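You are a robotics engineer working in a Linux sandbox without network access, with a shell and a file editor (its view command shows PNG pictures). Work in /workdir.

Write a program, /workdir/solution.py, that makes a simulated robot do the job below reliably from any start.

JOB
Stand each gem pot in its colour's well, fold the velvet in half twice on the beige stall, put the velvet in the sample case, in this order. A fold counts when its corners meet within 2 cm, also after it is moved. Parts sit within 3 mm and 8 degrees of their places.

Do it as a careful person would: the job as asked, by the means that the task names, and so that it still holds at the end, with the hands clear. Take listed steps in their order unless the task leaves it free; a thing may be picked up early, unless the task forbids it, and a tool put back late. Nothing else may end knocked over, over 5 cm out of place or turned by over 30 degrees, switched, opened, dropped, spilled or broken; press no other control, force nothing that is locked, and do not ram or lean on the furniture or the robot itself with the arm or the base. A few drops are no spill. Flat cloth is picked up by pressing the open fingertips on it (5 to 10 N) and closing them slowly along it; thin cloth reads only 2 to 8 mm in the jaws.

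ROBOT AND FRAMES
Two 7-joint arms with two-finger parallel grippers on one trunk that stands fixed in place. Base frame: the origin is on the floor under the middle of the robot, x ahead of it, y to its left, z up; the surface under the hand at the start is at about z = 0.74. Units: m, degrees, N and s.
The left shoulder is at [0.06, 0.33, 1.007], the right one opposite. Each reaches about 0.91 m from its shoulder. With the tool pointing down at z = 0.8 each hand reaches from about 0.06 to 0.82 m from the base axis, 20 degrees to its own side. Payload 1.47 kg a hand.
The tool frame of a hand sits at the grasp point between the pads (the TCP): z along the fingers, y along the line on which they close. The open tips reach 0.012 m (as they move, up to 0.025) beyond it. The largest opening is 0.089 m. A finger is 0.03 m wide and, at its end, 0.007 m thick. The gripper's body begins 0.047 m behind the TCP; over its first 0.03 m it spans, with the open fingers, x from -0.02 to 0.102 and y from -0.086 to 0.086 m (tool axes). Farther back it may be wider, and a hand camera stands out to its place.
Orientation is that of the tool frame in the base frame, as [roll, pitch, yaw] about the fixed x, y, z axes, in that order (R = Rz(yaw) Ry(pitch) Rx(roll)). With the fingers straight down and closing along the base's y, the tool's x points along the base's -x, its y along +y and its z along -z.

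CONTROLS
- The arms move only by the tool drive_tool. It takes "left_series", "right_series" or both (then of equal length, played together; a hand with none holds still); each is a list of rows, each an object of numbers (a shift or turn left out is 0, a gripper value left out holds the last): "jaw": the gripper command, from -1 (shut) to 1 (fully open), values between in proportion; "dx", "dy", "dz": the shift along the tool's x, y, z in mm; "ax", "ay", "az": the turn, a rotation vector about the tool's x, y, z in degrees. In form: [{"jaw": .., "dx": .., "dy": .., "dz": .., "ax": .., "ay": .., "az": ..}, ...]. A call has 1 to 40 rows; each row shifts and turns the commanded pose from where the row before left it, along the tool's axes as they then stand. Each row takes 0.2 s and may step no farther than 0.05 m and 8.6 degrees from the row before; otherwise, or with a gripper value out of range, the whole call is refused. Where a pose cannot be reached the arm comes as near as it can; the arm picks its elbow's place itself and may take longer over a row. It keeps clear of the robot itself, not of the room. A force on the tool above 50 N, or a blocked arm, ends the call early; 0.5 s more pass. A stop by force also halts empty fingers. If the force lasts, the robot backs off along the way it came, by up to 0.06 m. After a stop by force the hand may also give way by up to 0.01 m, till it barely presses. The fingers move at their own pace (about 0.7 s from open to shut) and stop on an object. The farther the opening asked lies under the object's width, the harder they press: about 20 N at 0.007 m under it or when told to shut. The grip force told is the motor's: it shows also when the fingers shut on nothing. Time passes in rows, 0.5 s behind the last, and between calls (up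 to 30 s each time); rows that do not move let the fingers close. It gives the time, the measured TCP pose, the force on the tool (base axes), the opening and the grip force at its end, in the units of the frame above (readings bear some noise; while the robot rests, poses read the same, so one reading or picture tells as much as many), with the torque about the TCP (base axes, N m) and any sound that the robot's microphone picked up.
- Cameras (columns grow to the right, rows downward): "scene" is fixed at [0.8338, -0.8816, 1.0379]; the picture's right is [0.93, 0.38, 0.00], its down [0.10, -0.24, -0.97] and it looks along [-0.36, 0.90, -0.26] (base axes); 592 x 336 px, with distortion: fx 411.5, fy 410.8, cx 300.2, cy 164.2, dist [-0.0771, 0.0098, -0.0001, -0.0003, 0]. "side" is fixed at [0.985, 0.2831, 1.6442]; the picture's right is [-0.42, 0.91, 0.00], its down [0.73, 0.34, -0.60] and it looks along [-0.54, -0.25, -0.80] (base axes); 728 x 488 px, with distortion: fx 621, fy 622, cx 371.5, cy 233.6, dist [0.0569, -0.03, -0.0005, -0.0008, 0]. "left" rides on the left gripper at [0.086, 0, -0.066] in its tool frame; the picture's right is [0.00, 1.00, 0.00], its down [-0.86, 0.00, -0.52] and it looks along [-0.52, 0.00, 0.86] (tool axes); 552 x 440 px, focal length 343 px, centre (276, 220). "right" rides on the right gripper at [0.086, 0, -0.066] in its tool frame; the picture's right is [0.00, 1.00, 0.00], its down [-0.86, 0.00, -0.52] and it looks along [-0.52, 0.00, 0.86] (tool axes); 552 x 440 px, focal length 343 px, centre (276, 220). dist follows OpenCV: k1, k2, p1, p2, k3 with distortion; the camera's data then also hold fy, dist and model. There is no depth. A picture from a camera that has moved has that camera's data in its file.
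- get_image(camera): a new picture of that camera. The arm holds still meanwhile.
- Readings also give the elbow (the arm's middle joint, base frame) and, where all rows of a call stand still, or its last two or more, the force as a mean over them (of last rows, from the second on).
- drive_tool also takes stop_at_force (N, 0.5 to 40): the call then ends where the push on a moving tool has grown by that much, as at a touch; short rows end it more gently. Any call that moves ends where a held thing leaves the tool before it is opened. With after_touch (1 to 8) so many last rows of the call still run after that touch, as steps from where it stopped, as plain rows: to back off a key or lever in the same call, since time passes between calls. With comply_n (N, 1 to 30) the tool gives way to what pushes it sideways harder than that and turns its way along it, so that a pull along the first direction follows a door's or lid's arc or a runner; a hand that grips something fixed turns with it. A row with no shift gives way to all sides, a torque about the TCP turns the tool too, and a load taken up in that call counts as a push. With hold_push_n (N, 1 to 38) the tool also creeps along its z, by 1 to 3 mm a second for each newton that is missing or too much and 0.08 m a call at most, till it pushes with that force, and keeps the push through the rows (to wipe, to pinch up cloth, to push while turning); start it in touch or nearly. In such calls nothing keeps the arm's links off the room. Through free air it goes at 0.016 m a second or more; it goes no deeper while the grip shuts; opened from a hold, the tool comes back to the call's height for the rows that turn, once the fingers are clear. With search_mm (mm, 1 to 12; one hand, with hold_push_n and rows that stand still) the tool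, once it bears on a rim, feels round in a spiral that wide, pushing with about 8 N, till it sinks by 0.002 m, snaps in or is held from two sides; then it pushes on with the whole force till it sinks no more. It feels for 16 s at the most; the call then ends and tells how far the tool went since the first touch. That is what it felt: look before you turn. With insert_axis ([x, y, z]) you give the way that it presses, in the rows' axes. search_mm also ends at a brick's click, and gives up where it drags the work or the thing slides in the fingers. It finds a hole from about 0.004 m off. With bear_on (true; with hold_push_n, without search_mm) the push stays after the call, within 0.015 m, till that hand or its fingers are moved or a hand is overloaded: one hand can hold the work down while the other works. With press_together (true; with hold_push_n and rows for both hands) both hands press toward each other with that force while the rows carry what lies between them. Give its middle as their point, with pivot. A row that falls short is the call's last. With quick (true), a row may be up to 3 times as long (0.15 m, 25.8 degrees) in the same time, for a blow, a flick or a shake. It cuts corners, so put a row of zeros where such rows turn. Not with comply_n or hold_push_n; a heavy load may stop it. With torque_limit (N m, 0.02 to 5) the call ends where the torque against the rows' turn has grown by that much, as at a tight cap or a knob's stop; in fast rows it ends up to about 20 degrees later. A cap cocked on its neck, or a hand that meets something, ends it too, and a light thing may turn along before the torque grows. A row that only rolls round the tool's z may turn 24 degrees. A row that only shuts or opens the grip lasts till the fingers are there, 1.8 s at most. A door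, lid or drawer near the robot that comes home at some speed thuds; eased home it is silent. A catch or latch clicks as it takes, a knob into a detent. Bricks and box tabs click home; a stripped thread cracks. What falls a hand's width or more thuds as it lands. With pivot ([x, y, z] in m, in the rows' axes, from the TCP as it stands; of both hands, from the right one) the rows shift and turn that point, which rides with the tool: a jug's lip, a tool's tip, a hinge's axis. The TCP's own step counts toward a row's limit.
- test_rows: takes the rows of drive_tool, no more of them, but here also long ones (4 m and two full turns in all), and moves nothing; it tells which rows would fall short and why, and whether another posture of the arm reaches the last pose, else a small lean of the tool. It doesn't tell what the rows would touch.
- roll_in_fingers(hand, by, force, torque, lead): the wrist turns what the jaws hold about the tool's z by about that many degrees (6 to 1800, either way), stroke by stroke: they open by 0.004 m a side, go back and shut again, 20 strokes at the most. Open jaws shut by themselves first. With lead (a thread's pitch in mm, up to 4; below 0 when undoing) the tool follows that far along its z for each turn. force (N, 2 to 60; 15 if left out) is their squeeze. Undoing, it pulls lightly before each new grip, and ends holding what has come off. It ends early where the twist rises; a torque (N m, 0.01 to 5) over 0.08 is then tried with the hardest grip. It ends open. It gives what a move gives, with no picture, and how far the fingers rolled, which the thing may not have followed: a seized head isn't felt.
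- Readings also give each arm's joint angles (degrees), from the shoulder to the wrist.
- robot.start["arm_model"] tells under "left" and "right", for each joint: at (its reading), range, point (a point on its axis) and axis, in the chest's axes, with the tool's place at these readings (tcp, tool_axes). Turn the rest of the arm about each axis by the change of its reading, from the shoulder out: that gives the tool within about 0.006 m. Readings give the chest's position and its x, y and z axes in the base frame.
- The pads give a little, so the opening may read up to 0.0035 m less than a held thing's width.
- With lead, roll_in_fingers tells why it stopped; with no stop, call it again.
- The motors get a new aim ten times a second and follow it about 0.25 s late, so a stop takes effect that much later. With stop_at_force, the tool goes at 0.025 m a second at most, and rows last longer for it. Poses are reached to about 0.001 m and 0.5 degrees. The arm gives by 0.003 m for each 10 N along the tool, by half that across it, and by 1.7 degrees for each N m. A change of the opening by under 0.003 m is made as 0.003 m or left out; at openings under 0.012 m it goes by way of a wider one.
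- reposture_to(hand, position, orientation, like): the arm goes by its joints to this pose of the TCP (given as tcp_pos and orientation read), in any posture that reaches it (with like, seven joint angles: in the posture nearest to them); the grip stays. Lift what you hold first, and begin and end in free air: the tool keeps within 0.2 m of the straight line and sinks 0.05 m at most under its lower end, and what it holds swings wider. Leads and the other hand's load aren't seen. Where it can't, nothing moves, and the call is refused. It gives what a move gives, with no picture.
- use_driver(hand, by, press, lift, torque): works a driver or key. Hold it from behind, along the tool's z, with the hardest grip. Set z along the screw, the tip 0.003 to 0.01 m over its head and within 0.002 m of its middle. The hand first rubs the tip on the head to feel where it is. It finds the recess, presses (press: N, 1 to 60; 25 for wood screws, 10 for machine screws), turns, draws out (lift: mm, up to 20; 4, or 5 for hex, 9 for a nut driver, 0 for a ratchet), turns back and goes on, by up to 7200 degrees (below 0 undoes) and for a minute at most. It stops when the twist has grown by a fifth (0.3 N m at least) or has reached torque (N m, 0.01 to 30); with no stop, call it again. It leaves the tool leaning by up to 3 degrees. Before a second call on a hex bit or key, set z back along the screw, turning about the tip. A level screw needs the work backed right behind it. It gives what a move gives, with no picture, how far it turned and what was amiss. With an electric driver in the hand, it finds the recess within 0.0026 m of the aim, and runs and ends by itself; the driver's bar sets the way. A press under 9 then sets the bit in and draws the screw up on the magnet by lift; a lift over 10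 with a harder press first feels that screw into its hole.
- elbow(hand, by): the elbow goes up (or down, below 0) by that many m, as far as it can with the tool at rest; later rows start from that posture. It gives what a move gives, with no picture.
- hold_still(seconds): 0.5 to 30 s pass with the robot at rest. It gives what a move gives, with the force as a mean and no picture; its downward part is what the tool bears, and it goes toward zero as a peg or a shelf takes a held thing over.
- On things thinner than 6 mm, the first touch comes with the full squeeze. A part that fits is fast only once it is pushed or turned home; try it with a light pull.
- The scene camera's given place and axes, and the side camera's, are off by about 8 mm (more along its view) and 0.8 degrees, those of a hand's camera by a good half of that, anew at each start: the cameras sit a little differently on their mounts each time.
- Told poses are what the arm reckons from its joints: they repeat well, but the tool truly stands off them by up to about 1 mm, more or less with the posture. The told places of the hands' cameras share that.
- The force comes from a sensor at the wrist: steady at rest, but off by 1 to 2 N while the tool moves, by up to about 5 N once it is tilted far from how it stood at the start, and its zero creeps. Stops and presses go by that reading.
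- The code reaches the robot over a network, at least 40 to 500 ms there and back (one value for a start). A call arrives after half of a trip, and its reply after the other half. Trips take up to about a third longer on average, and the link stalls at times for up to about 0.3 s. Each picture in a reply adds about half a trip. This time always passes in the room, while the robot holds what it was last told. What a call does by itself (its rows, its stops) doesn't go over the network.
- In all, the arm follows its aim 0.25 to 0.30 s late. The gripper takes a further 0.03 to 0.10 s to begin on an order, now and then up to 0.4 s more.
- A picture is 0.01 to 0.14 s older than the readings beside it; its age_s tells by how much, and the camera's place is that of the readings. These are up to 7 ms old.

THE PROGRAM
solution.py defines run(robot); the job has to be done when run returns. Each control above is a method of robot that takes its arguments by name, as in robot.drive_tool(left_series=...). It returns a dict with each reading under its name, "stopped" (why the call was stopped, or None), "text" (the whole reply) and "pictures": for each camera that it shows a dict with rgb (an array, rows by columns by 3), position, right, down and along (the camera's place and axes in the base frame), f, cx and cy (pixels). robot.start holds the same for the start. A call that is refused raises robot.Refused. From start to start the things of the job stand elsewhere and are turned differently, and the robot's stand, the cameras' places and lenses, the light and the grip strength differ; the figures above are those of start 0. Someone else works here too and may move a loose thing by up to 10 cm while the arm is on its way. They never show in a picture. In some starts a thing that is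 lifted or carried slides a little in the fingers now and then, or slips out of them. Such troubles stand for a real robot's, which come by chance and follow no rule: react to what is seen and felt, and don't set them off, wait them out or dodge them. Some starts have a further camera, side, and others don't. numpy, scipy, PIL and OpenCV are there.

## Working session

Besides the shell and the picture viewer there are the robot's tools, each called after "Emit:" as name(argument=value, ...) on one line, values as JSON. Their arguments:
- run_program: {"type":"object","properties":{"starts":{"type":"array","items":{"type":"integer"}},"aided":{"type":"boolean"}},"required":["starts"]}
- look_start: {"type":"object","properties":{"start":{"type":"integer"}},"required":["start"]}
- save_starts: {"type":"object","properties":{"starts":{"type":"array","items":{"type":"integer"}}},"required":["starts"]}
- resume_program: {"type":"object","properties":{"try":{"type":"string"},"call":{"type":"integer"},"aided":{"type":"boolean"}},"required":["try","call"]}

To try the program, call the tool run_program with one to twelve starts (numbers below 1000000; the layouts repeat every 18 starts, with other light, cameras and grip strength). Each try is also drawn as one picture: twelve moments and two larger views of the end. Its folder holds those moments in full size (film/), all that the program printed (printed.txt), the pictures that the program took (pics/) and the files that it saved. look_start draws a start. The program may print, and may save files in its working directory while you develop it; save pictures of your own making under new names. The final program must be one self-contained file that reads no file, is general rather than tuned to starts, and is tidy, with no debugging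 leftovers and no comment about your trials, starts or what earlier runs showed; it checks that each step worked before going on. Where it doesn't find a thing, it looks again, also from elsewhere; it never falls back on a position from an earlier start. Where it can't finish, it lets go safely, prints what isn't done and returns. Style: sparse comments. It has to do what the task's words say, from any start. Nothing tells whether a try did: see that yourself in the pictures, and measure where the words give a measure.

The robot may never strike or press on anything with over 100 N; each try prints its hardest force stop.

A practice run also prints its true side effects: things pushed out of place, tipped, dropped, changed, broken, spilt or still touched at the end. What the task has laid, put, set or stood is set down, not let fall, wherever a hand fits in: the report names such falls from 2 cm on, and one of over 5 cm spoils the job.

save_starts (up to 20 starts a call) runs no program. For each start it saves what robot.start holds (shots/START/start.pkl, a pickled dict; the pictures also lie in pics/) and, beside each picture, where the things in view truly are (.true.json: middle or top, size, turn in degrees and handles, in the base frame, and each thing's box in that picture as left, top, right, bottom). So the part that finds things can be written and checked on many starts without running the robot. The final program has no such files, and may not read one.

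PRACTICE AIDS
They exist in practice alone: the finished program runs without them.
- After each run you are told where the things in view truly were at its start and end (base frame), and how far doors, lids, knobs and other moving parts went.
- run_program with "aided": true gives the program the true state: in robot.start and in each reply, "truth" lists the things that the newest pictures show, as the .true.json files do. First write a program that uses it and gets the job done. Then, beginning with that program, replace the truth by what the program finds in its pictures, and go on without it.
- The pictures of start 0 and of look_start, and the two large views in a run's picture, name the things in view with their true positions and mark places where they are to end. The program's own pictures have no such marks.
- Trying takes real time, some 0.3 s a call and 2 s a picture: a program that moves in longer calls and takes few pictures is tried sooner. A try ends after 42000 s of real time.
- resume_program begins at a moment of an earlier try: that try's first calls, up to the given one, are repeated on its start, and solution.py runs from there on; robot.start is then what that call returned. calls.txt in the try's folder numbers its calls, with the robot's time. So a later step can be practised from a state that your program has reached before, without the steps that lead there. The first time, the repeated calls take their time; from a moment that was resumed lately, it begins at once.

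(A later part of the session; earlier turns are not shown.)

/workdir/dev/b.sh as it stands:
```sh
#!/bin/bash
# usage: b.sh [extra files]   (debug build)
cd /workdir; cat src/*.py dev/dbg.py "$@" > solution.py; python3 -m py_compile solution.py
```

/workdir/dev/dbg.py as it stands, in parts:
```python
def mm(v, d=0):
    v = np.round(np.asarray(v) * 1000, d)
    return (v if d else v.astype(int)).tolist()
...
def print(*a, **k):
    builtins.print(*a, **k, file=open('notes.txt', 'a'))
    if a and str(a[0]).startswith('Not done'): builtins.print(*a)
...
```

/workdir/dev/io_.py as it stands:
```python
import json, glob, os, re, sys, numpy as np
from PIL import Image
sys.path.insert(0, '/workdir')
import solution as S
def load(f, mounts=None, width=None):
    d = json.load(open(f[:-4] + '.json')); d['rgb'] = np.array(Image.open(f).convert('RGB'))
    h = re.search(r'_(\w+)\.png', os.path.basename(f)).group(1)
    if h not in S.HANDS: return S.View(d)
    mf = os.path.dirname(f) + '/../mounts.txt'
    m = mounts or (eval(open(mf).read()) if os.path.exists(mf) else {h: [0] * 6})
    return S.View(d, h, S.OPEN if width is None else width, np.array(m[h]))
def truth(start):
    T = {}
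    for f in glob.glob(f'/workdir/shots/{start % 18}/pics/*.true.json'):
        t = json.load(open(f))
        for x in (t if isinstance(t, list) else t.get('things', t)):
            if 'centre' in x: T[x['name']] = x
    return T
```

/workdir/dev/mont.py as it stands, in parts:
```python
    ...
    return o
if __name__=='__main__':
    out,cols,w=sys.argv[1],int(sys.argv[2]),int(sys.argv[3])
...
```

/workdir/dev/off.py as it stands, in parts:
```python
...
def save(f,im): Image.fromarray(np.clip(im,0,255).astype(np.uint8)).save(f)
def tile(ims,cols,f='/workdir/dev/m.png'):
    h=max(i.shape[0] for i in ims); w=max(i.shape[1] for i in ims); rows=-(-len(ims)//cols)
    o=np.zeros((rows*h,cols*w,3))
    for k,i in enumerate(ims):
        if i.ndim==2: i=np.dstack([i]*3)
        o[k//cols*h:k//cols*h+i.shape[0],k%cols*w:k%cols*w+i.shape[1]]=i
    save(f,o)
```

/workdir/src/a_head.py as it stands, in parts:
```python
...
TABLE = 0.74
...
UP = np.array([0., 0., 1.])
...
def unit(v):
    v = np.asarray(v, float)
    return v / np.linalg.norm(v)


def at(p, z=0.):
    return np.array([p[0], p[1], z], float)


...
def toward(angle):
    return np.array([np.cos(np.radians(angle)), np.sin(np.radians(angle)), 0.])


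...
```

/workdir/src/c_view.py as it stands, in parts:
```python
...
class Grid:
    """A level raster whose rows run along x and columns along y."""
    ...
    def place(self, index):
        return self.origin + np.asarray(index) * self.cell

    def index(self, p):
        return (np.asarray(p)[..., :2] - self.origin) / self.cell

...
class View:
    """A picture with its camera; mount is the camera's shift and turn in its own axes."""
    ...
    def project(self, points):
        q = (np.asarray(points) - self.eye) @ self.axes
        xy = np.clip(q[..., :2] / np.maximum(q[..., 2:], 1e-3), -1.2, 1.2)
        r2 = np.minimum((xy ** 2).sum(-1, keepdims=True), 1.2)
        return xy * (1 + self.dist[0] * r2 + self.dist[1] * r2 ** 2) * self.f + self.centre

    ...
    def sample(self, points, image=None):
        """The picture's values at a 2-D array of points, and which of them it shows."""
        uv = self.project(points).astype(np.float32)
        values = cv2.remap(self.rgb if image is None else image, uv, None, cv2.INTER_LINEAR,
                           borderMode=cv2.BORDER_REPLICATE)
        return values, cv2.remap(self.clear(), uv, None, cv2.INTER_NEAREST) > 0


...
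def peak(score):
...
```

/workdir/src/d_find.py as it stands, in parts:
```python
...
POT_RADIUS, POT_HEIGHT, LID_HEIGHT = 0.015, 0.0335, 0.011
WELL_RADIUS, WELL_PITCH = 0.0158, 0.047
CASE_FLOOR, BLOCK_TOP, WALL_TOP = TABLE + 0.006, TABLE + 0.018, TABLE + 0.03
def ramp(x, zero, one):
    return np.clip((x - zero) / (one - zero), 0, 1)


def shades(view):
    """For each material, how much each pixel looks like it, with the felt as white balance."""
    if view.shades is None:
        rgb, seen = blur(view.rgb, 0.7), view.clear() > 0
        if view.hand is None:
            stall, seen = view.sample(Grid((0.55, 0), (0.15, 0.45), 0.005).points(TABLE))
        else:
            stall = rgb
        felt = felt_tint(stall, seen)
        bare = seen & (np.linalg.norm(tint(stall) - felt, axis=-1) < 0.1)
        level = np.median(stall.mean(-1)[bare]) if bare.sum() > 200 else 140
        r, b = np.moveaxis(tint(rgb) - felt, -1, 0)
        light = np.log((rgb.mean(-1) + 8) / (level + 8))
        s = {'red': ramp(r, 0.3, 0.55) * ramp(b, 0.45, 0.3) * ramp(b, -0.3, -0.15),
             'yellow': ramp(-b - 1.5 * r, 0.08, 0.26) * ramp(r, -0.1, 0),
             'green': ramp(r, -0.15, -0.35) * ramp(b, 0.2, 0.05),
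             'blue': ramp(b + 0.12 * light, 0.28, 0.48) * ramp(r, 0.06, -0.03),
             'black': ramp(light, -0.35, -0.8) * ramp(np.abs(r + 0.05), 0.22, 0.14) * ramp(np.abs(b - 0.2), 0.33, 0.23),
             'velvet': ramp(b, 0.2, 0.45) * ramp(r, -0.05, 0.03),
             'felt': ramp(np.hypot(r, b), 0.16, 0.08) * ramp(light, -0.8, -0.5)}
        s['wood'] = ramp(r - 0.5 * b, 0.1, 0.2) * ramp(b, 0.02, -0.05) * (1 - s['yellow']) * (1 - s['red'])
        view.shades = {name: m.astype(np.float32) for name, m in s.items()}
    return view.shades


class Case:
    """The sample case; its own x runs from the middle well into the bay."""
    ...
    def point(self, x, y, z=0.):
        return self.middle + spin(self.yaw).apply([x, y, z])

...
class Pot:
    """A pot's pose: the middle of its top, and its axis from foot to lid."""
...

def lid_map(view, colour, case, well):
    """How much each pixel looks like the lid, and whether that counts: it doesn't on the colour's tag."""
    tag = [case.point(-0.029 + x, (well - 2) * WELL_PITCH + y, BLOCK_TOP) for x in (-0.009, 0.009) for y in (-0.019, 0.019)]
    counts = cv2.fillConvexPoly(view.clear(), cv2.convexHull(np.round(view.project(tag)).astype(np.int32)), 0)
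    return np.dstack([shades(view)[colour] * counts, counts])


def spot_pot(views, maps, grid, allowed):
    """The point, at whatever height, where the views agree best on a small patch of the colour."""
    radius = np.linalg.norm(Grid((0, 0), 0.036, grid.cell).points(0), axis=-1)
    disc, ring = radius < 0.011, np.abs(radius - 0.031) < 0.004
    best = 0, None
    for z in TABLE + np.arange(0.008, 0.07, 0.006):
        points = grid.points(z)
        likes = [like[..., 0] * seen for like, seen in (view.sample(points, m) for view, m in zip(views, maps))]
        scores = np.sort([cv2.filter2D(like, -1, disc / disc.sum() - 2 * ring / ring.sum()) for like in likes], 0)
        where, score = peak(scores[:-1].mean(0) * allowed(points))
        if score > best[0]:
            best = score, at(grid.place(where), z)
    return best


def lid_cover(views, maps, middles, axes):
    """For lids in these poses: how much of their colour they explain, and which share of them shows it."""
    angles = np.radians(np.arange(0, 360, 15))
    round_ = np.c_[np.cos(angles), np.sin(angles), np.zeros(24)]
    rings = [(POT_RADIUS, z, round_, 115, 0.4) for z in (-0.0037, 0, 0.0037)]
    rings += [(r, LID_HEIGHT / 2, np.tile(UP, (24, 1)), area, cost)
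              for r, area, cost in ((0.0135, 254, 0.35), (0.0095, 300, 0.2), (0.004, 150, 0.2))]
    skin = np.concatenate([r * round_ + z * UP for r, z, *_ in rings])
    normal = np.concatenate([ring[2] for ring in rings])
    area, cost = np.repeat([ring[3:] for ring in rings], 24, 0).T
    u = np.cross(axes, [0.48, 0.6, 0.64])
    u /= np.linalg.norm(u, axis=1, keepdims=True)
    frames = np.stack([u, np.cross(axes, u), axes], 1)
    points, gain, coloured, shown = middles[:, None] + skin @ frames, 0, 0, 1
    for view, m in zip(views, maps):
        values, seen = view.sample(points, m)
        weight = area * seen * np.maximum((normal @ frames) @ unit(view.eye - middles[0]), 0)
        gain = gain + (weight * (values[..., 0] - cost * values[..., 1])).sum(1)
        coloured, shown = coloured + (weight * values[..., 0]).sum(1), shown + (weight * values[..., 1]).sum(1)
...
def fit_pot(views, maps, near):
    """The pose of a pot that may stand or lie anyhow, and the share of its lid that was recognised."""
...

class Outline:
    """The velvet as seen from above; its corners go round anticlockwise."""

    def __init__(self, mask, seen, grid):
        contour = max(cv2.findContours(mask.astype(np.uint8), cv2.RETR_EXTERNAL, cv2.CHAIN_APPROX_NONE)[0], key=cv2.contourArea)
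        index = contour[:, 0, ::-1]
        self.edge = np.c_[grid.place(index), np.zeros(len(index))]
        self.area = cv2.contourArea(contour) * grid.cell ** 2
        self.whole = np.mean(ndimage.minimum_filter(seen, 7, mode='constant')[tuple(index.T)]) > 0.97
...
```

Emit:
run_program(starts=[0,7,8,9,11,19,30,34], aided=true)

```text
start 0: the program ran to its end; ended at 210 s after 108 calls; force stops 0; side effects: none; picture: runs/041_start0/film.png
truly, at the start (base frame, m): red gem pot middle [0.438, -0.116, 0.757], turned 13.0 degrees; yellow gem pot middle [0.518, -0.004, 0.757], turned 174.0 degrees; green gem pot middle [0.558, -0.113, 0.757], turned 95.0 degrees; blue gem pot middle [0.67, -0.032, 0.757], turned -133.0 degrees; black gem pot middle [0.489, -0.057, 0.757], turned 158.0 degrees; velvet middle [0.636, 0.237, 0.74], its own corners [[0.438, 0.367, 0.741], [0.506, 0.05, 0.741], [0.823, 0.112, 0.742], [0.755, 0.428, 0.741]], 100% lying open; beige stall top [0.735, 0.01, 0.74], turned -90.0 degrees; sample case top [0.63, -0.305, 0.746], turned -90.0 degrees; sample case middle [0.598, -0.305, 0.755], turned -90.0 degrees
truly, at the end (base frame, m): red gem pot middle [0.611, -0.279, 0.761], turned 109.0 degrees; yellow gem pot middle [0.581, -0.306, 0.761], turned 128.0 degrees; green gem pot middle [0.567, -0.27, 0.761], turned 123.0 degrees; blue gem pot middle [0.666, -0.088, 0.757], turned 136.0 degrees; black gem pot middle [0.67, -0.33, 0.763], turned 179.0 degrees; velvet middle [0.636, 0.237, 0.74], its own corners [[0.438, 0.367, 0.741], [0.506, 0.05, 0.741], [0.823, 0.112, 0.742], [0.755, 0.428, 0.741]], 100% lying open; beige stall top [0.735, 0.01, 0.74], turned -90.0 degrees; sample case top [0.63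, -0.305, 0.746], turned -90.0 degrees; sample case middle [0.598, -0.305, 0.755], turned -90.0 degrees; bracelet roll middle [1.02, 0.01, 0.776], turned -91.0 degrees

start 7: the program ran to its end; ended at 176 s after 102 calls; force stops 0; side effects: none; picture: runs/041_start7/film.png
truly, at the start (base frame, m): red gem pot middle [0.553, -0.074, 0.757], turned -138.0 degrees; yellow gem pot middle [0.466, -0.109, 0.757], turned 13.0 degrees; green gem pot middle [0.491, -0.2, 0.757], turned -8.0 degrees; blue gem pot middle [0.371, -0.101, 0.757], turned 75.0 degrees; black gem pot middle [0.612, -0.198, 0.757], turned -77.0 degrees; velvet middle [0.481, 0.211, 0.74], its own corners [[0.383, 0.426, 0.741], [0.272, 0.122, 0.741], [0.573, 0.006, 0.741], [0.684, 0.309, 0.741]], 100% lying open; beige stall top [0.585, -0.04, 0.74], turned -90.0 degrees; sample case top [0.48, -0.355, 0.746], turned -90.0 degrees; sample case middle [0.448, -0.355, 0.755], turned -90.0 degrees
truly, at the end (base frame, m): red gem pot middle [0.483, -0.327, 0.763], turned 20.0 degrees; yellow gem pot middle [0.39, -0.121, 0.757], turned 26.0 degrees; green gem pot middle [0.525, -0.449, 0.763], turned -168.0 degrees; blue gem pot middle [0.363, -0.092, 0.757], turned 75.0 degrees; black gem pot middle [0.467, -0.211, 0.757], turned -23.0 degrees; velvet middle [0.481, 0.211, 0.74], its own corners [[0.383, 0.426, 0.741], [0.272, 0.122, 0.741], [0.573, 0.006, 0.741], [0.684, 0.309, 0.741]], 100% lying open; beige stall top [0.585, -0.04, 0.74], turned -90.0 degrees; sample case top [0.48, -0.355, 0.746], turned -90.0 degrees; sample case middle [0.448, -0.355, 0.755], turned -90.0 degrees

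start 8: the program ran to its end; ended at 178 s after 99 calls; force stops 0; side effects: none; picture: runs/041_start8/film.png
truly, at the start (base frame, m): red gem pot middle [0.665, -0.123, 0.757], turned 55.0 degrees; yellow gem pot middle [0.542, -0.105, 0.757], turned -120.0 degrees; green gem pot middle [0.478, -0.105, 0.757], turned -88.0 degrees; blue gem pot middle [0.314, -0.049, 0.757], turned -63.0 degrees; black gem pot middle [0.454, -0.003, 0.757], turned 90.0 degrees; velvet middle [0.508, 0.232, 0.74], its own corners [[0.336, 0.394, 0.741], [0.347, 0.071, 0.741], [0.67, 0.076, 0.742], [0.658, 0.4, 0.741]], 100% lying open; beige stall top [0.585, 0.01, 0.74], turned -90.0 degrees; sample case top [0.48, -0.305, 0.746], turned -90.0 degrees; sample case middle [0.448, -0.305, 0.755], turned -90.0 degrees
truly, at the end (base frame, m): red gem pot middle [0.544, -0.113, 0.79], turned -141.0 degrees; yellow gem pot middle [0.542, -0.104, 0.757], turned -120.0 degrees; green gem pot middle [0.314, -0.231, 0.773], turned 96.0 degrees; blue gem pot middle [0.314, -0.049, 0.757], turned -63.0 degrees; black gem pot middle [0.297, -0.272, 0.773], turned -20.0 degrees; velvet middle [0.508, 0.232, 0.74], its own corners [[0.336, 0.394, 0.741], [0.347, 0.071, 0.741], [0.67, 0.076, 0.742], [0.658, 0.4, 0.741]], 100% lying open; beige stall top [0.585, 0.01, 0.74], turned -90.0 degrees; sample case top [0.48, -0.305, 0.746], turned -90.0 degrees; sample case middle [0.448, -0.305, 0.755], turned -90.0 degrees; bracelet roll middle [0.87, 0.01, 0.776], turned -91.0 degrees

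start 9: the program ran to its end; ended at 179 s after 102 calls; force stops 0; side effects: none; picture: runs/041_start9/film.png
truly, at the start (base frame, m): red gem pot middle [0.432, -0.128, 0.757], turned -156.0 degrees; yellow gem pot middle [0.352, -0.126, 0.757], turned -168.0 degrees; green gem pot middle [0.574, -0.14, 0.757], turned 99.0 degrees; blue gem pot middle [0.51, -0.064, 0.757], turned 76.0 degrees; black gem pot middle [0.608, -0.013, 0.757], turned 110.0 degrees; velvet middle [0.461, 0.228, 0.74], its own corners [[0.289, 0.391, 0.741], [0.3, 0.067, 0.741], [0.623, 0.072, 0.742], [0.612, 0.395, 0.741]], 100% lying open; beige stall top [0.635, 0.01, 0.74], turned -90.0 degrees; sample case top [0.53, -0.305, 0.746], turned -90.0 degrees; sample case middle [0.498, -0.305, 0.755], turned -90.0 degrees
truly, at the end (base frame, m): red gem pot middle [0.549, -0.241, 0.761], turned -20.0 degrees; yellow gem pot middle [0.392, -0.394, 0.768], turned -7.0 degrees; green gem pot middle [0.434, -0.312, 0.761], turned -79.0 degrees; blue gem pot middle [0.51, -0.064, 0.757], turned 76.0 degrees; black gem pot middle [0.866, -0.176, 0.755], turned 1.0 degrees; velvet middle [0.461, 0.228, 0.74], its own corners [[0.289, 0.391, 0.741], [0.3, 0.067, 0.741], [0.623, 0.072, 0.742], [0.612, 0.395, 0.741]], 100% lying open; beige stall top [0.635, 0.01, 0.74], turned -90.0 degrees; sample case top [0.53, -0.305, 0.746], turned -90.0 degrees; sample case middle [0.498, -0.305, 0.755], turned -90.0 degrees

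start 11: the program ran to its end; ended at 207 s after 106 calls; force stops 0; side effects: none; picture: runs/041_start11/film.png
truly, at the start (base frame, m): red gem pot middle [0.476, -0.143, 0.757], turned 96.0 degrees; yellow gem pot middle [0.624, -0.115, 0.757], turned 88.0 degrees; green gem pot middle [0.696, -0.133, 0.757], turned -112.0 degrees; blue gem pot middle [0.484, -0.073, 0.757], turned 152.0 degrees; black gem pot middle [0.414, -0.119, 0.757], turned -70.0 degrees; velvet middle [0.598, 0.193, 0.74], its own corners [[0.482, 0.399, 0.741], [0.397, 0.087, 0.741], [0.707, -0.004, 0.742], [0.792, 0.308, 0.741]], 100% lying open; beige stall top [0.685, -0.04, 0.74], turned -90.0 degrees; sample case top [0.58, -0.355, 0.746], turned -90.0 degrees; sample case middle [0.548, -0.355, 0.755], turned -90.0 degrees
truly, at the end (base frame, m): red gem pot middle [0.583, -0.159, 0.755], turned -129.0 degrees; yellow gem pot middle [0.487, -0.099, 0.755], turned -146.0 degrees; green gem pot middle [0.45, -0.457, 0.773], turned -36.0 degrees; blue gem pot middle [0.556, -0.117, 0.757], turned 150.0 degrees; black gem pot middle [0.503, -0.358, 0.763], turned -58.0 degrees; velvet middle [0.598, 0.193, 0.74], its own corners [[0.482, 0.399, 0.741], [0.397, 0.087, 0.741], [0.707, -0.004, 0.742], [0.792, 0.308, 0.741]], 100% lying open; beige stall top [0.685, -0.04, 0.74], turned -90.0 degrees; sample case top [0.58, -0.355, 0.746], turned -90.0 degrees; sample case middle [0.548, -0.355, 0.755], turned -90.0 degrees

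start 19: the program ran to its end; ended at 168 s after 105 calls; force stops 0; side effects: none; picture: runs/041_start19/film.png
truly, at the start (base frame, m): red gem pot middle [0.37, -0.108, 0.757], turned 71.0 degrees; yellow gem pot middle [0.388, -0.017, 0.757], turned 141.0 degrees; green gem pot middle [0.284, -0.004, 0.757], turned -135.0 degrees; blue gem pot middle [0.645, -0.116, 0.757], turned -135.0 degrees; black gem pot middle [0.588, -0.078, 0.757], turned 169.0 degrees; velvet middle [0.49, 0.246, 0.74], its own corners [[0.351, 0.437, 0.741], [0.303, 0.117, 0.741], [0.622, 0.063, 0.742], [0.669, 0.383, 0.741]], 100% lying open; beige stall top [0.585, 0.01, 0.74], turned -90.0 degrees; sample case top [0.48, -0.305, 0.746], turned -90.0 degrees; sample case middle [0.448, -0.305, 0.755], turned -90.0 degrees
truly, at the end (base frame, m): red gem pot middle [0.371, 0.048, 0.755], turned 118.0 degrees; yellow gem pot middle [0.421, -0.125, 0.757], turned -86.0 degrees; green gem pot middle [0.326, -0.102, 0.757], turned -105.0 degrees; blue gem pot middle [0.553, -0.093, 0.755], turned -126.0 degrees; black gem pot middle [0.588, -0.078, 0.757], turned 169.0 degrees; velvet middle [0.49, 0.246, 0.74], its own corners [[0.351, 0.437, 0.741], [0.303, 0.117, 0.741], [0.622, 0.063, 0.742], [0.669, 0.383, 0.741]], 100% lying open; beige stall top [0.585, 0.01, 0.74], turned -90.0 degrees; sample case top [0.48, -0.305, 0.746], turned -90.0 degrees; sample case middle [0.448, -0.305, 0.755], turned -90.0 degrees

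start 30: the program ran to its end; ended at 192 s after 102 calls; force stops 0; side effects: none; picture: runs/041_start30/film.png
truly, at the start (base frame, m): red gem pot middle [0.531, -0.157, 0.757], turned -53.0 degrees; yellow gem pot middle [0.364, -0.097, 0.757], turned -3.0 degrees; green gem pot middle [0.422, -0.102, 0.757], turned 77.0 degrees; blue gem pot middle [0.418, -0.19, 0.757], turned 154.0 degrees; black gem pot middle [0.568, -0.096, 0.757], turned -64.0 degrees; velvet middle [0.459, 0.165, 0.74], its own corners [[0.295, 0.335, 0.741], [0.292, 0.011, 0.741], [0.615, 0.002, 0.742], [0.618, 0.326, 0.741]], 100% lying open; beige stall top [0.535, -0.04, 0.74], turned -90.0 degrees; sample case top [0.43, -0.355, 0.746], turned -90.0 degrees; sample case middle [0.398, -0.355, 0.755], turned -90.0 degrees; bracelet roll middle [0.82, -0.43, 0.776], turned -89.0 degrees
truly, at the end (base frame, m): red gem pot middle [0.249, -0.431, 0.773], turned -166.0 degrees; yellow gem pot middle [0.313, -0.323, 0.773], turned -175.0 degrees; green gem pot middle [0.377, -0.179, 0.755], turned 150.0 degrees; blue gem pot middle [0.416, -0.182, 0.757], turned 155.0 degrees; black gem pot middle [0.341, -0.167, 0.755], turned 89.0 degrees; velvet middle [0.459, 0.165, 0.74], its own corners [[0.295, 0.335, 0.741], [0.292, 0.011, 0.741], [0.615, 0.002, 0.742], [0.618, 0.326, 0.741]], 100% lying open; beige stall top [0.535, -0.04, 0.74], turned -90.0 degrees; sample case top [0.43, -0.355, 0.746], turned -90.0 degrees; sample case middle [0.398, -0.355, 0.755], turned -90.0 degrees

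start 34: the program ran to its end; ended at 198 s after 106 calls; force stops 0; side effects: none; picture: runs/041_start34/film.png
truly, at the start (base frame, m): red gem pot middle [0.765, -0.116, 0.757], turned 177.0 degrees; yellow gem pot middle [0.702, -0.055, 0.757], turned -60.0 degrees; green gem pot middle [0.598, -0.038, 0.757], turned -23.0 degrees; blue gem pot middle [0.571, -0.097, 0.757], turned -174.0 degrees; black gem pot middle [0.5, -0.081, 0.757], turned 59.0 degrees; velvet middle [0.617, 0.24, 0.74], its own corners [[0.425, 0.378, 0.741], [0.479, 0.059, 0.741], [0.799, 0.108, 0.742], [0.744, 0.426, 0.741]], 100% lying open; beige stall top [0.735, 0.01, 0.74], turned -90.0 degrees; sample case top [0.63, -0.305, 0.746], turned -90.0 degrees; sample case middle [0.598, -0.305, 0.755], turned -90.0 degrees
truly, at the end (base frame, m): red gem pot middle [0.509, -0.29, 0.775], turned -110.0 degrees; yellow gem pot middle [0.605, -0.066, 0.757], turned -26.0 degrees; green gem pot middle [0.49, -0.257, 0.767], turned -177.0 degrees; blue gem pot middle [0.62, -0.126, 0.757], turned -173.0 degrees; black gem pot middle [0.679, -0.293, 0.763], turned 125.0 degrees; velvet middle [0.617, 0.24, 0.74], its own corners [[0.425, 0.378, 0.741], [0.479, 0.059, 0.741], [0.799, 0.108, 0.742], [0.744, 0.426, 0.741]], 100% lying open; beige stall top [0.735, 0.01, 0.74], turned -90.0 degrees; sample case top [0.63, -0.305, 0.746], turned -90.0 degrees; sample case middle [0.598, -0.305, 0.755], turned -90.0 degrees; bracelet roll middle [1.02, -0.38, 0.776], turned -89.0 degrees
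```

```bash
cd /workdir && for d in runs/041*; do echo $d $(grep lid $d/notes.txt | awk '{print $1,$2,$3,$5,$6,$7";"}'); done; cat > dev/t_pot.py <<'E'
from io_ import *
import time, pickle, cv2
from multiprocessing import Pool
def items():
    for d in sorted(glob.glob('/workdir/runs/041*')):
        for i, r in enumerate(pickle.load(open(d + '/data.pkl', 'rb'))): yield d.split('start')[1], r
def job(x):
    s, r = x; views = []
    for d in r['views']:
        v = S.View.__new__(S.View); v.__dict__ = d; v.rgb = v.rgb.astype(np.float32); views.append(v)
    c = r['colour']; case = S.Case(*r['case']); t = r['truth'][c]; t0 = time.time()
    maps = [S.lid_map(v, c, case, r['wells'][c]) for v in views]
    within = lambda p: (np.abs(p[..., 0] - case.middle[0] - .185) < .285) & (p[..., 1] > case.middle[1] - .28)
    sc, p = S.spot_pot(views, maps, S.Grid(t['centre'], .24, .003), within)
    pot, share = S.fit_pot(views, maps, p, *([case] if S.fit_pot.__code__.co_argcount > 3 else []))
    line = f"{s:>3} {c:6} n{len(views)} sc {sc:.2f} err {S.mm(pot.middle - t['centre'])} tilt {pot.tilt:.0f} true {t['tilt']} z {S.mm(t['centre'][2] - .74)} share {share:.2f} {time.time() - t0:.0f}s"
    tiles = []
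    for v in views:
        uv = v.project(t['centre']); im = cv2.resize(cv2.getRectSubPix(v.rgb.astype(np.uint8), (72, 72), tuple(map(float, uv))), None, fx=2, fy=2, interpolation=cv2.INTER_CUBIC)
        ac = np.linalg.svd(pot.axis[None])[2][1:]; a = np.radians(np.arange(0, 360, 20)); ring = np.c_[np.cos(a), np.sin(a)] @ ac * .015
        for h, col in ((0, (255, 0, 255)), (.0335, (0, 255, 255))):
            for q in (v.project(pot.top - h * pot.axis + ring) - uv + 35.5) * 2 + .5: cv2.circle(im, tuple(np.round(q).astype(int).tolist()), 0, col, -1)
        tiles.append(im)
    im = np.hstack(tiles + [tiles[0] * 0] * (3 - len(tiles))); cv2.putText(im, f"{s} {t['tilt']}/{pot.tilt:.0f}", (2, 12), 0, .45, (255, 255, 255))
    return line, im
if __name__ == '__main__':
    with Pool() as pool: R = pool.map(job, list(items()))
    for l, _ in R: print(l)
    ims = [i for _, i in R]
    Image.fromarray(np.vstack([np.hstack(ims[k:k + 4]) for k in range(0, 40, 4)])).save('/workdir/dev/m.png')
E
nproc; dev/b.sh; cd dev; OMP_NUM_THREADS=1 python3 t_pot.py
```

```text
runs/041_start0 red -90 0 [1.7, -2.3] 1.0; yellow -90 0 [1.0, -1.4] 1.0; black -90 0 [1.7, -1.5] 1.0; green -90 0 [1.1, -1.7] 1.0; blue -90 0 [1.5, -1.2] 1.0;
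runs/041_start11 blue -90 0 [-0.8, -0.5] 0.82; black -90 0 [-0.6, -1.3] 1.0; red -90 0 [0.1, -1.4] 0.91; green -90 0 [-0.5, -0.5] 1.0; yellow -90 0 [0.2, -1.3] 0.98;
runs/041_start19 red -90 0 [0.1, -0.4] 0.98; green -90 0 [0.6, -0.5] 0.91; blue -90 0 [0.2, 0.4] 0.89; black -90 0 [0.8, 0.1] 1.0; yellow -90 0 [-0.2, 0.0] 0.91;
runs/041_start30 black -90 0 [0.6, -1.7] 1.0; red -90 0 [0.5, -1.5] 0.98; blue -90 0 [0.4, -1.9] 0.56; green -45 0 [0.7, -1.2] 1.0; yellow -90 0 [-0.3, -0.9] 0.91;
runs/041_start34 blue -90 0 [-0.1, -0.8] 0.87; yellow -90 0 [0.2, -0.7] 0.98; green -90 0 [-0.0, -1.5] 0.78; red -30 12 [0.7, 0.1] 1.0; black -90 0 [0.4, -0.8] 1.0;
runs/041_start7 yellow -90 0 [-0.5, -0.7] 0.96; green -90 0 [0.4, -1.2] 0.93; red -90 0 [0.2, -0.8] 0.98; blue -90 0 [-0.1, -1.6] 0.53; black -90 0 [0.0, -2.0] 1.0;
runs/041_start8 black -90 0 [0.3, -1.1] 0.96; red -90 0 [0.4, -0.6] 0.96; blue -90 0 [0.8, -1.1] 0.56; green -90 0 [-0.3, -0.7] 0.96; yellow -90 0 [3.4, -4.2] 0.0;
runs/041_start9 blue -90 0 [0.1, -1.7] 0.53; black -90 0 [-0.5, -0.9] 1.0; red -90 0 [-0.1, -0.8] 0.82; green -90 0 [-0.2, -0.8] 0.87; yellow -90 0 [-0.3, -0.8] 0.8;
2
  0 red    n3 sc 0.54 err [-7, -3, -11] tilt 26 true 90 z 21 share 0.50 3s
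  0 yellow n3 sc 0.60 err [-2, -4, -8] tilt 29 true 90 z 21 share 0.54 3s
  0 black  n3 sc 0.82 err [-2, 2, -4] tilt 20 true 0 z 23 share 0.82 3s
  0 green  n3 sc 0.60 err [-5, -2, -9] tilt 28 true 90 z 21 share 0.53 3s
  0 blue   n3 sc 0.00 err [1, 1, 0] tilt 175 true 180 z 17 share 0.57 3s
 11 blue   n3 sc 0.95 err [-2, 0, -2] tilt 10 true 0 z 17 share 0.88 3s
 11 black  n3 sc 0.64 err [-5, 4, -2] tilt 28 true 0 z 23 share 0.75 3s
 11 red    n3 sc 0.59 err [-4, 2, -9] tilt 30 true 90 z 15 share 0.52 3s
 11 green  n3 sc 0.59 err [-2, -1, -8] tilt 36 true 90 z 33 share 0.56 3s
 11 yellow n3 sc 0.59 err [11, -16, -11] tilt 26 true 90 z 15 share 0.50 3s
 19 red    n3 sc 0.56 err [-6, 1, -9] tilt 29 true 90 z 15 share 0.50 3s
 19 green  n3 sc 0.72 err [-3, 9, -7] tilt 22 true 0 z 17 share 0.74 3s
 19 blue   n3 sc 0.59 err [-6, 1, -8] tilt 35 true 90 z 15 share 0.55 3s
 19 black  n3 sc 0.83 err [-1, 3, -1] tilt 13 true 0 z 17 share 0.91 3s
 19 yellow n3 sc 0.69 err [-2, -7, -9] tilt 22 true 0 z 17 share 0.76 3s
 30 black  n3 sc 0.31 err [69, -47, -13] tilt 13 true 90 z 15 share 0.46 3s
 30 red    n3 sc 0.52 err [-2, 5, -8] tilt 31 true 90 z 33 share 0.50 3s
 30 blue   n3 sc 0.93 err [-1, 1, -4] tilt 7 true 0 z 17 share 0.86 3s
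 30 green  n3 sc 0.60 err [-2, -3, -8] tilt 30 true 90 z 15 share 0.55 3s
 30 yellow n3 sc 0.55 err [2, -10, -10] tilt 9 true 90 z 33 share 0.51 4s
 34 blue   n3 sc 0.83 err [-6, 5, -7] tilt 20 true 0 z 17 share 0.79 3s
 34 yellow n3 sc 0.10 err [-1, 1, 0] tilt 178 true 180 z 17 share 0.56 3s
 34 green  n3 sc 0.35 err [-7, -1, -5] tilt 68 true 118 z 27 share 0.51 3s
 34 red    n3 sc 0.83 err [-4, 0, 0] tilt 21 true 0 z 35 share 0.82 3s
 34 black  n3 sc 0.90 err [-3, 2, -2] tilt 15 true 0 z 23 share 0.89 3s
  7 yellow n3 sc 0.07 err [-1, 0, -1] tilt 174 true 180 z 17 share 0.54 3s
  7 green  n3 sc 0.03 err [0, -1, -3] tilt 165 true 180 z 23 share 0.22 3s
  7 red    n3 sc 0.72 err [-7, 3, -8] tilt 23 true 0 z 23 share 0.72 3s
  7 blue   n3 sc 0.81 err [-8, 3, -6] tilt 23 true 0 z 17 share 0.77 3s
  7 black  n3 sc 0.69 err [1, -4, -2] tilt 9 true 0 z 17 share 0.93 3s
  8 black  n3 sc 0.45 err [0, -6, -11] tilt 37 true 91 z 33 share 0.53 3s
  8 red    n3 sc 0.84 err [-5, -3, -5] tilt 22 true 0 z 50 share 0.81 3s
  8 blue   n3 sc 0.97 err [-2, 0, -2] tilt 11 true 0 z 17 share 0.89 3s
  8 green  n3 sc 0.59 err [-23, -2, -5] tilt 49 true 90 z 33 share 0.52 3s
  8 yellow n3 sc 0.25 err [-3, -7, 5] tilt 71 true 0 z 17 share 0.48 3s
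  9 blue   n3 sc 0.96 err [-2, -1, -2] tilt 11 true 0 z 17 share 0.89 3s
  9 black  n3 sc 0.17 err [3, 7, -15] tilt 31 true 90 z 15 share 0.60 3s
  9 red    n3 sc 0.54 err [-3, -7, -10] tilt 31 true 90 z 21 share 0.50 2s
  9 green  n3 sc 0.55 err [-9, 0, -11] tilt 21 true 90 z 21 share 0.49 3s
  9 yellow n3 sc 0.28 err [-2, -2, -3] tilt 66 true 132 z 28 share 0.48 3s
```

View /workdir/dev/m.png

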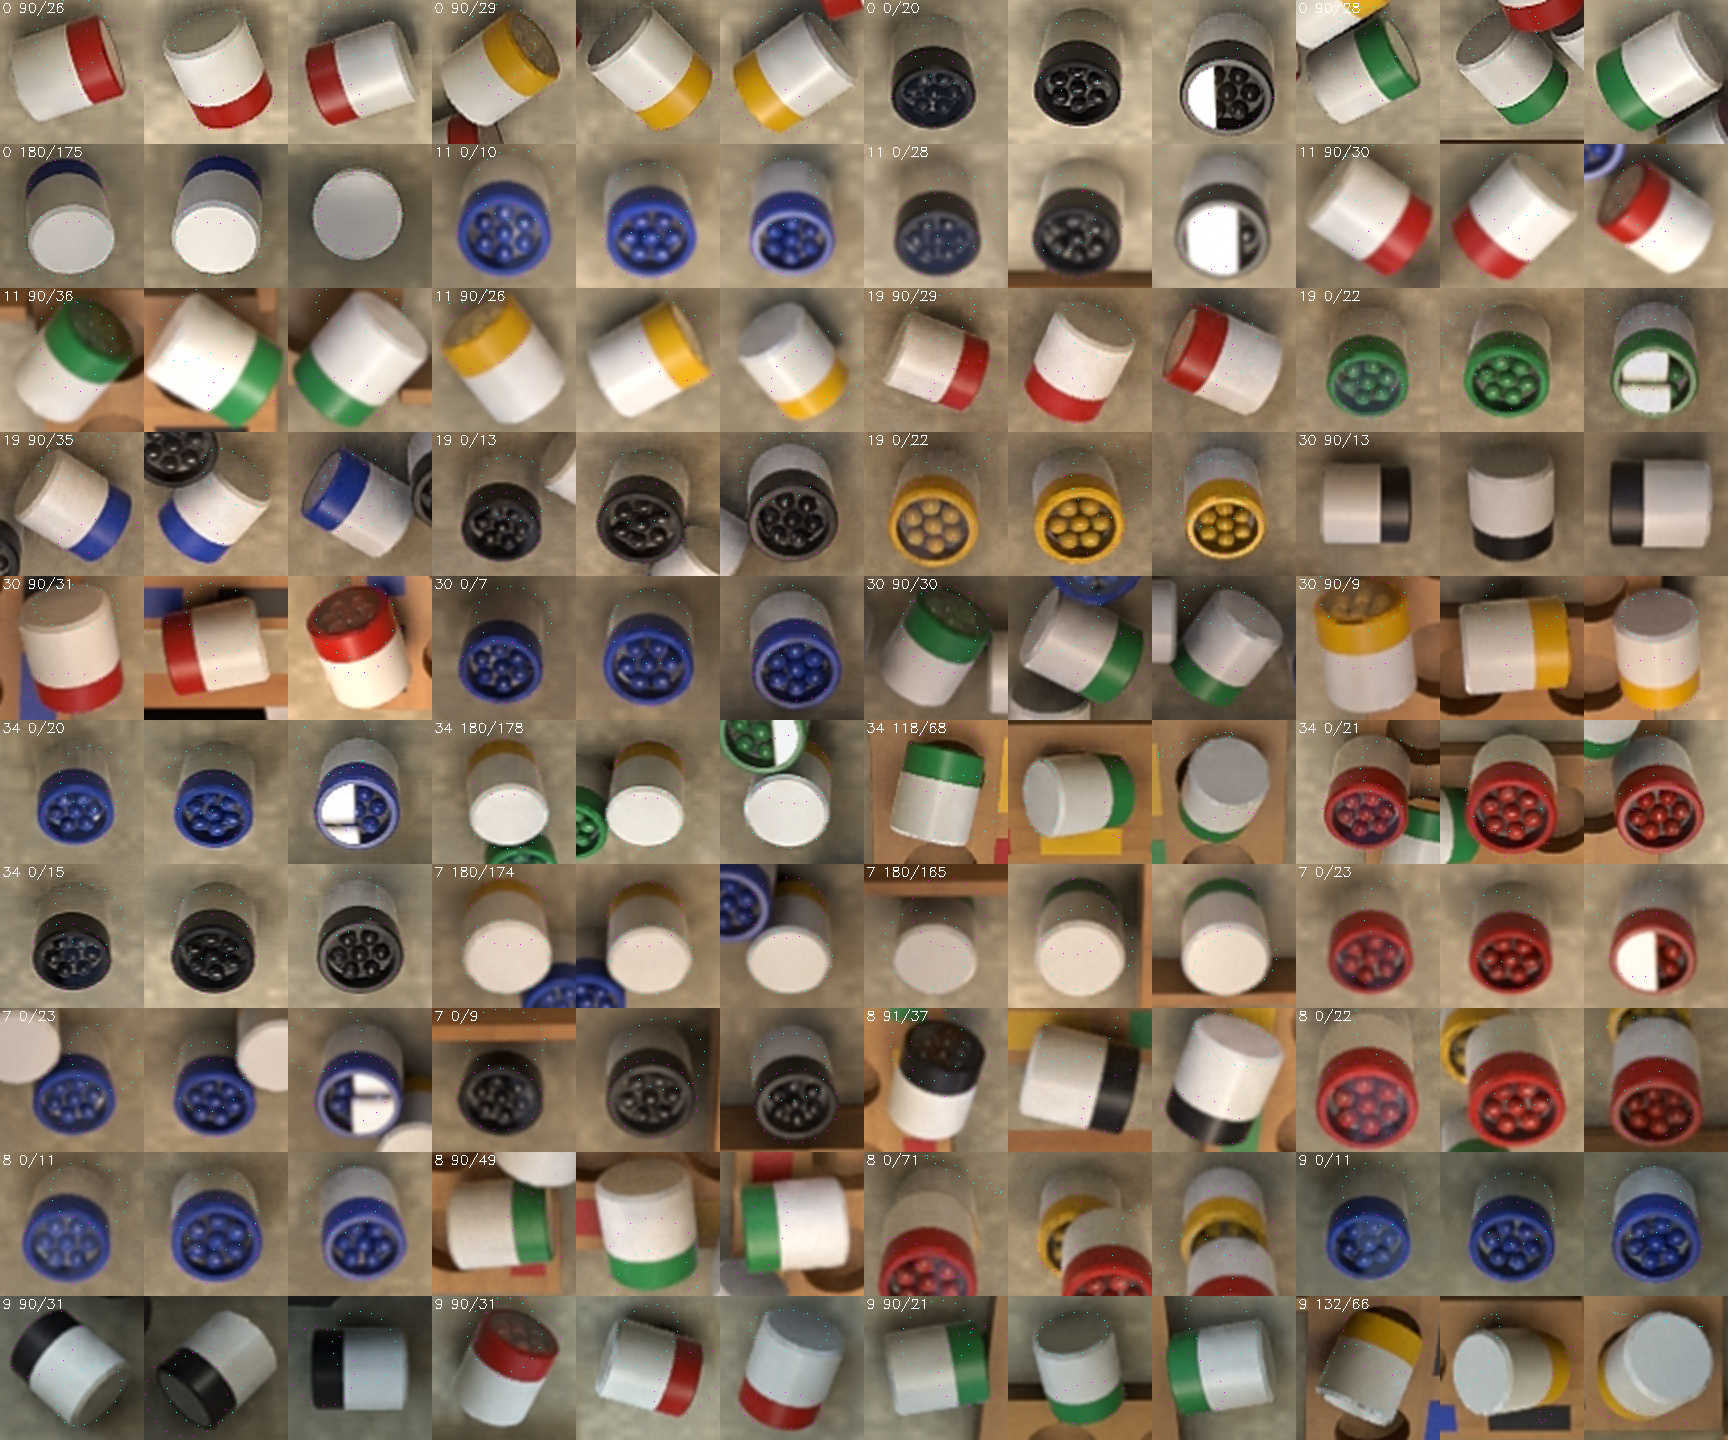

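```bash
cd /workdir && cat > dev/ed.py <<'E'
def sub(path, old, new):
    path = '/workdir/src/' + path; s = open(path).read(); assert s.count(old) == 1, (path, old[:60], s.count(old)); open(path, 'w').write(s.replace(old, new))
def between(path, a, b, new):
    path = '/workdir/src/' + path; s = open(path).read(); i = s.index(a); j = s.index(b, i) if b else len(s); open(path, 'w').write(s[:i] + new + s[j:])
E
cd dev && python3 - <<'E'
from ed import *
F='d_find.py'
sub(F, "ramp(b + 0.12 * light, 0.28, 0.48)", "ramp(b, 0.3, 0.5)")
sub(F, "ramp(light, -0.35, -0.8) * ramp(np.abs(r + 0.05), 0.22, 0.14) * ramp(np.abs(b - 0.2), 0.33, 0.23),",
 "ramp(light, -0.25, -0.7) * ramp(np.abs(r + 0.03), 0.2, 0.12) * ramp(np.abs(b - 0.18), 0.28, 0.19),\n             'white': ramp(light, -0.05, 0.15) * ramp(b, 0.06, 0.14) * ramp(np.abs(r + 0.06), 0.16, 0.1),")
between(F, 'def lid_map', 'class Outline', '''def lid_map(view, colour, case, well):
    """How much each pixel looks like the lid; the tag of its colour is left out."""
    tag = [case.point(-0.029 + x, (well - 2) * WELL_PITCH + y, BLOCK_TOP) for x in (-0.009, 0.009) for y in (-0.019, 0.019)]
    return cv2.fillConvexPoly(shades(view)[colour].copy(), cv2.convexHull(np.round(view.project(tag)).astype(np.int32)), 0)


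def spot_pot(views, maps, grid, allowed):
    """The point, at whatever height, where the views agree best on a lid, or else on an upturned foot."""
    radius = np.linalg.norm(Grid((0, 0), 0.036, grid.cell).points(0), axis=-1)
    disc, ring = radius < 0.011, np.abs(radius - 0.031) < 0.004
    best = 0, None
    for z, feet in itertools.product(TABLE + np.arange(0.016, 0.07, 0.006), (False, True)):
        points = grid.points(z)
        likes = [np.prod(view.sample(points, 0.28 * shades(view)['white'] if feet else m), 0) for view, m in zip(views, maps)]
        scores = np.sort([cv2.filter2D(like, -1, disc / disc.sum() - 1.5 * ring / ring.sum()) for like in likes], 0)
        where, score = peak(scores[:-1].mean(0) * allowed(points))
        if score > best[0]:
            best = score, at(grid.place(where), z)
    return best


def pot_edges(lids, axes, sight):
    """The edges that pots in these poses show: points, outward normals, lengths, and which bound the lid."""
    lids, axes = lids[:, None], axes[:, None]
    side = np.cross(axes, sight + 1e-6)
    slant = np.linalg.norm(side, axis=-1, keepdims=True)
    side, facing = side / slant, (axes @ sight)[..., None]
    front, rising = np.cross(side, axes), np.cross(sight, side)
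    angles = np.radians(np.arange(7.5, 180, 15))[:, None]
    c, s, top = np.cos(angles), np.sin(angles), LID_HEIGHT / 2
    parts = [(lids + z * axes + POT_RADIUS * (c * side + near * s * front),
              3.9 * (out * s * rising - out * near * facing * c * side), np.full(12, lid))
             for z, near, out, lid in ((top, -np.sign(facing), 1, True), (-top, 1, -1, True), (top - POT_HEIGHT, np.sign(facing), -1, False))]
    z = top - POT_HEIGHT * np.arange(0.5, 6)[:, None] / 6
    parts += [(lids + z * axes + out * POT_RADIUS * side, 5.6 * out * slant * side + 0 * z, z[:, 0] > -top) for out in (1, -1)]
    points, normals, of_lid = (np.hstack(part) for part in zip(*parts))
    lengths = np.linalg.norm(normals, axis=-1)
    return points, normals / lengths[..., None], lengths, of_lid


def pot_match(views, maps, lids, axes, reach):
    """How well pots in these poses agree with the views, and the share of each lid's outline that is there."""
    total, found, length = 0, 0, 1
    for view, like in zip(views, maps):
        points, normals, lengths, of_lid = pot_edges(lids, axes, unit(view.eye - lids[0]))
        (inner, a), (outer, b) = (view.sample(points + s * reach * normals, np.dstack([view.rgb, like])) for s in (-1, 1))
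        step, lengths = inner - outer, lengths * (a & b)
        contrast = np.tanh(np.linalg.norm(step[..., :3], axis=-1) / 50)
        total = total + (lengths * (contrast - 0.4 + np.where(of_lid, step[..., 3] - 0.3, -inner[..., 3]))).sum(1)
        found, length = found + (lengths * step[..., 3])[:, of_lid].sum(1), length + lengths[:, of_lid].sum(1)
    return total, found / length


def fit_pot(views, maps, near):
    """The pose of a pot that may stand or lie anyhow, and the share of its lid's outline that was found."""
    steps = np.array(list(itertools.product((0, -1, 1), repeat=5)))
    fits = []
    for axis in [UP, -UP] + [unit(toward(a) + z * UP) for z in (0.4, -0.4) for a in range(0, 360, 45)]:
        lid = near - (0.013 - 0.011 * axis[2]) * UP
        for size in (0.004, 0.004, 0.003, 0.002, 0.002, 0.001, 0.001, 0.0005):
            across = np.linalg.svd(axis[None])[2][1:]
            lids, axes = lid + size * steps[:, :3], axis + 50 * size * steps[:, 3:] @ across
            axes /= np.linalg.norm(axes, axis=1, keepdims=True)
            score, share = pot_match(views, maps, lids, axes, max(size, 0.0012))
            k = np.argmax(score)
            lid, axis = lids[k], axes[k]
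        fits.append((score[k], Pot(lid + LID_HEIGHT / 2 * axis, axis), share[k]))
    return max(fits, key=lambda fit: fit[0])[1:]


''')
E
sed -i 's/(p\[..., 1\] > case.middle\[1\] - .28)/(p[..., 1] > case.middle[1] - .28) \& (p[..., 2] > case.height(p) + 0.003)/' t_pot.py; ./b.sh; OMP_NUM_THREADS=1 python3 t_pot.py
```

```text
  0 red    n3 sc 0.52 err [2, 0, 0] tilt 97 true 90 z 21 share 0.76 6s
  0 yellow n3 sc 0.61 err [1, 0, -1] tilt 88 true 90 z 21 share 0.76 7s
  0 black  n3 sc 0.77 err [3, 0, -3] tilt 7 true 0 z 23 share 0.81 7s
  0 green  n3 sc 0.61 err [2, 0, 0] tilt 90 true 90 z 21 share 0.72 7s
  0 blue   n3 sc 0.25 err [1, 1, -1] tilt 179 true 180 z 17 share 0.37 7s
 11 blue   n3 sc 0.97 err [0, 2, -1] tilt 11 true 0 z 17 share 0.85 7s
 11 black  n3 sc 0.61 err [0, -1, -1] tilt 5 true 0 z 23 share 0.72 6s
 11 red    n3 sc 0.58 err [0, 0, 0] tilt 88 true 90 z 15 share 0.71 7s
 11 green  n3 sc 0.60 err [0, 0, 0] tilt 88 true 90 z 33 share 0.73 8s
 11 yellow n3 sc 0.58 err [0, 0, 1] tilt 92 true 90 z 15 share 0.68 7s
 19 red    n3 sc 0.56 err [0, 0, 0] tilt 90 true 90 z 15 share 0.72 7s
 19 green  n3 sc 0.71 err [-1, 0, -1] tilt 4 true 0 z 17 share 0.75 7s
 19 blue   n3 sc 0.60 err [0, 0, 0] tilt 88 true 90 z 15 share 0.71 7s
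 19 black  n3 sc 0.85 err [2, 1, 0] tilt 13 true 0 z 17 share 0.65 7s
 19 yellow n3 sc 0.72 err [1, 1, 0] tilt 6 true 0 z 17 share 0.88 6s
 30 black  n3 sc 0.38 err [76, -29, 6] tilt 104 true 90 z 15 share 0.16 7s
 30 red    n3 sc 0.53 err [0, 0, -1] tilt 89 true 90 z 33 share 0.69 7s
 30 blue   n3 sc 0.97 err [0, -1, -1] tilt 2 true 0 z 17 share 0.81 7s
 30 green  n3 sc 0.60 err [0, 0, -1] tilt 88 true 90 z 15 share 0.70 6s
 30 yellow n3 sc 0.58 err [0, 0, 0] tilt 89 true 90 z 33 share 0.79 7s
 34 blue   n3 sc 0.84 err [-1, -1, -1] tilt 5 true 0 z 17 share 0.80 6s
 34 yellow n3 sc 0.27 err [0, 0, -1] tilt 176 true 180 z 17 share 0.42 7s
 34 green  n3 sc 0.32 err [-1, 1, 0] tilt 119 true 118 z 27 share 0.62 6s
 34 red    n3 sc 0.84 err [-1, 0, -1] tilt 3 true 0 z 35 share 0.79 6s
 34 black  n3 sc 0.92 err [0, -1, -2] tilt 9 true 0 z 23 share 0.80 6s
  7 yellow n3 sc 0.28 err [-1, 0, -1] tilt 178 true 180 z 17 share 0.41 6s
  7 green  n3 sc 0.26 err [0, 0, -1] tilt 177 true 180 z 23 share 0.18 7s
  7 red    n3 sc 0.73 err [0, -1, -1] tilt 5 true 0 z 23 share 0.63 6s
  7 blue   n3 sc 0.80 err [0, -1, -1] tilt 1 true 0 z 17 share 0.73 6s
  7 black  n3 sc 0.71 err [-3, 0, -2] tilt 14 true 0 z 17 share 0.50 6s
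  8 black  n3 sc 0.47 err [0, 0, -1] tilt 93 true 91 z 33 share 0.51 6s
  8 red    n3 sc 0.83 err [0, 0, 0] tilt 2 true 0 z 50 share 0.88 6s
  8 blue   n3 sc 0.98 err [0, 0, -1] tilt 1 true 0 z 17 share 0.86 7s
  8 green  n3 sc 0.58 err [1, -1, 1] tilt 96 true 90 z 33 share 0.75 6s
  8 yellow n3 sc 0.24 err [0, -1, -1] tilt 2 true 0 z 17 share 0.32 6s
  9 blue   n3 sc 0.96 err [0, 0, -1] tilt 1 true 0 z 17 share 0.89 6s
  9 black  n3 sc 0.17 err [-1, 0, 0] tilt 91 true 90 z 15 share 0.65 6s
  9 red    n3 sc 0.54 err [0, 0, 0] tilt 90 true 90 z 21 share 0.69 6s
  9 green  n3 sc 0.56 err [0, 0, -1] tilt 90 true 90 z 21 share 0.79 8s
  9 yellow n3 sc 0.28 err [-1, 0, 0] tilt 133 true 132 z 28 share 0.66 7s
```

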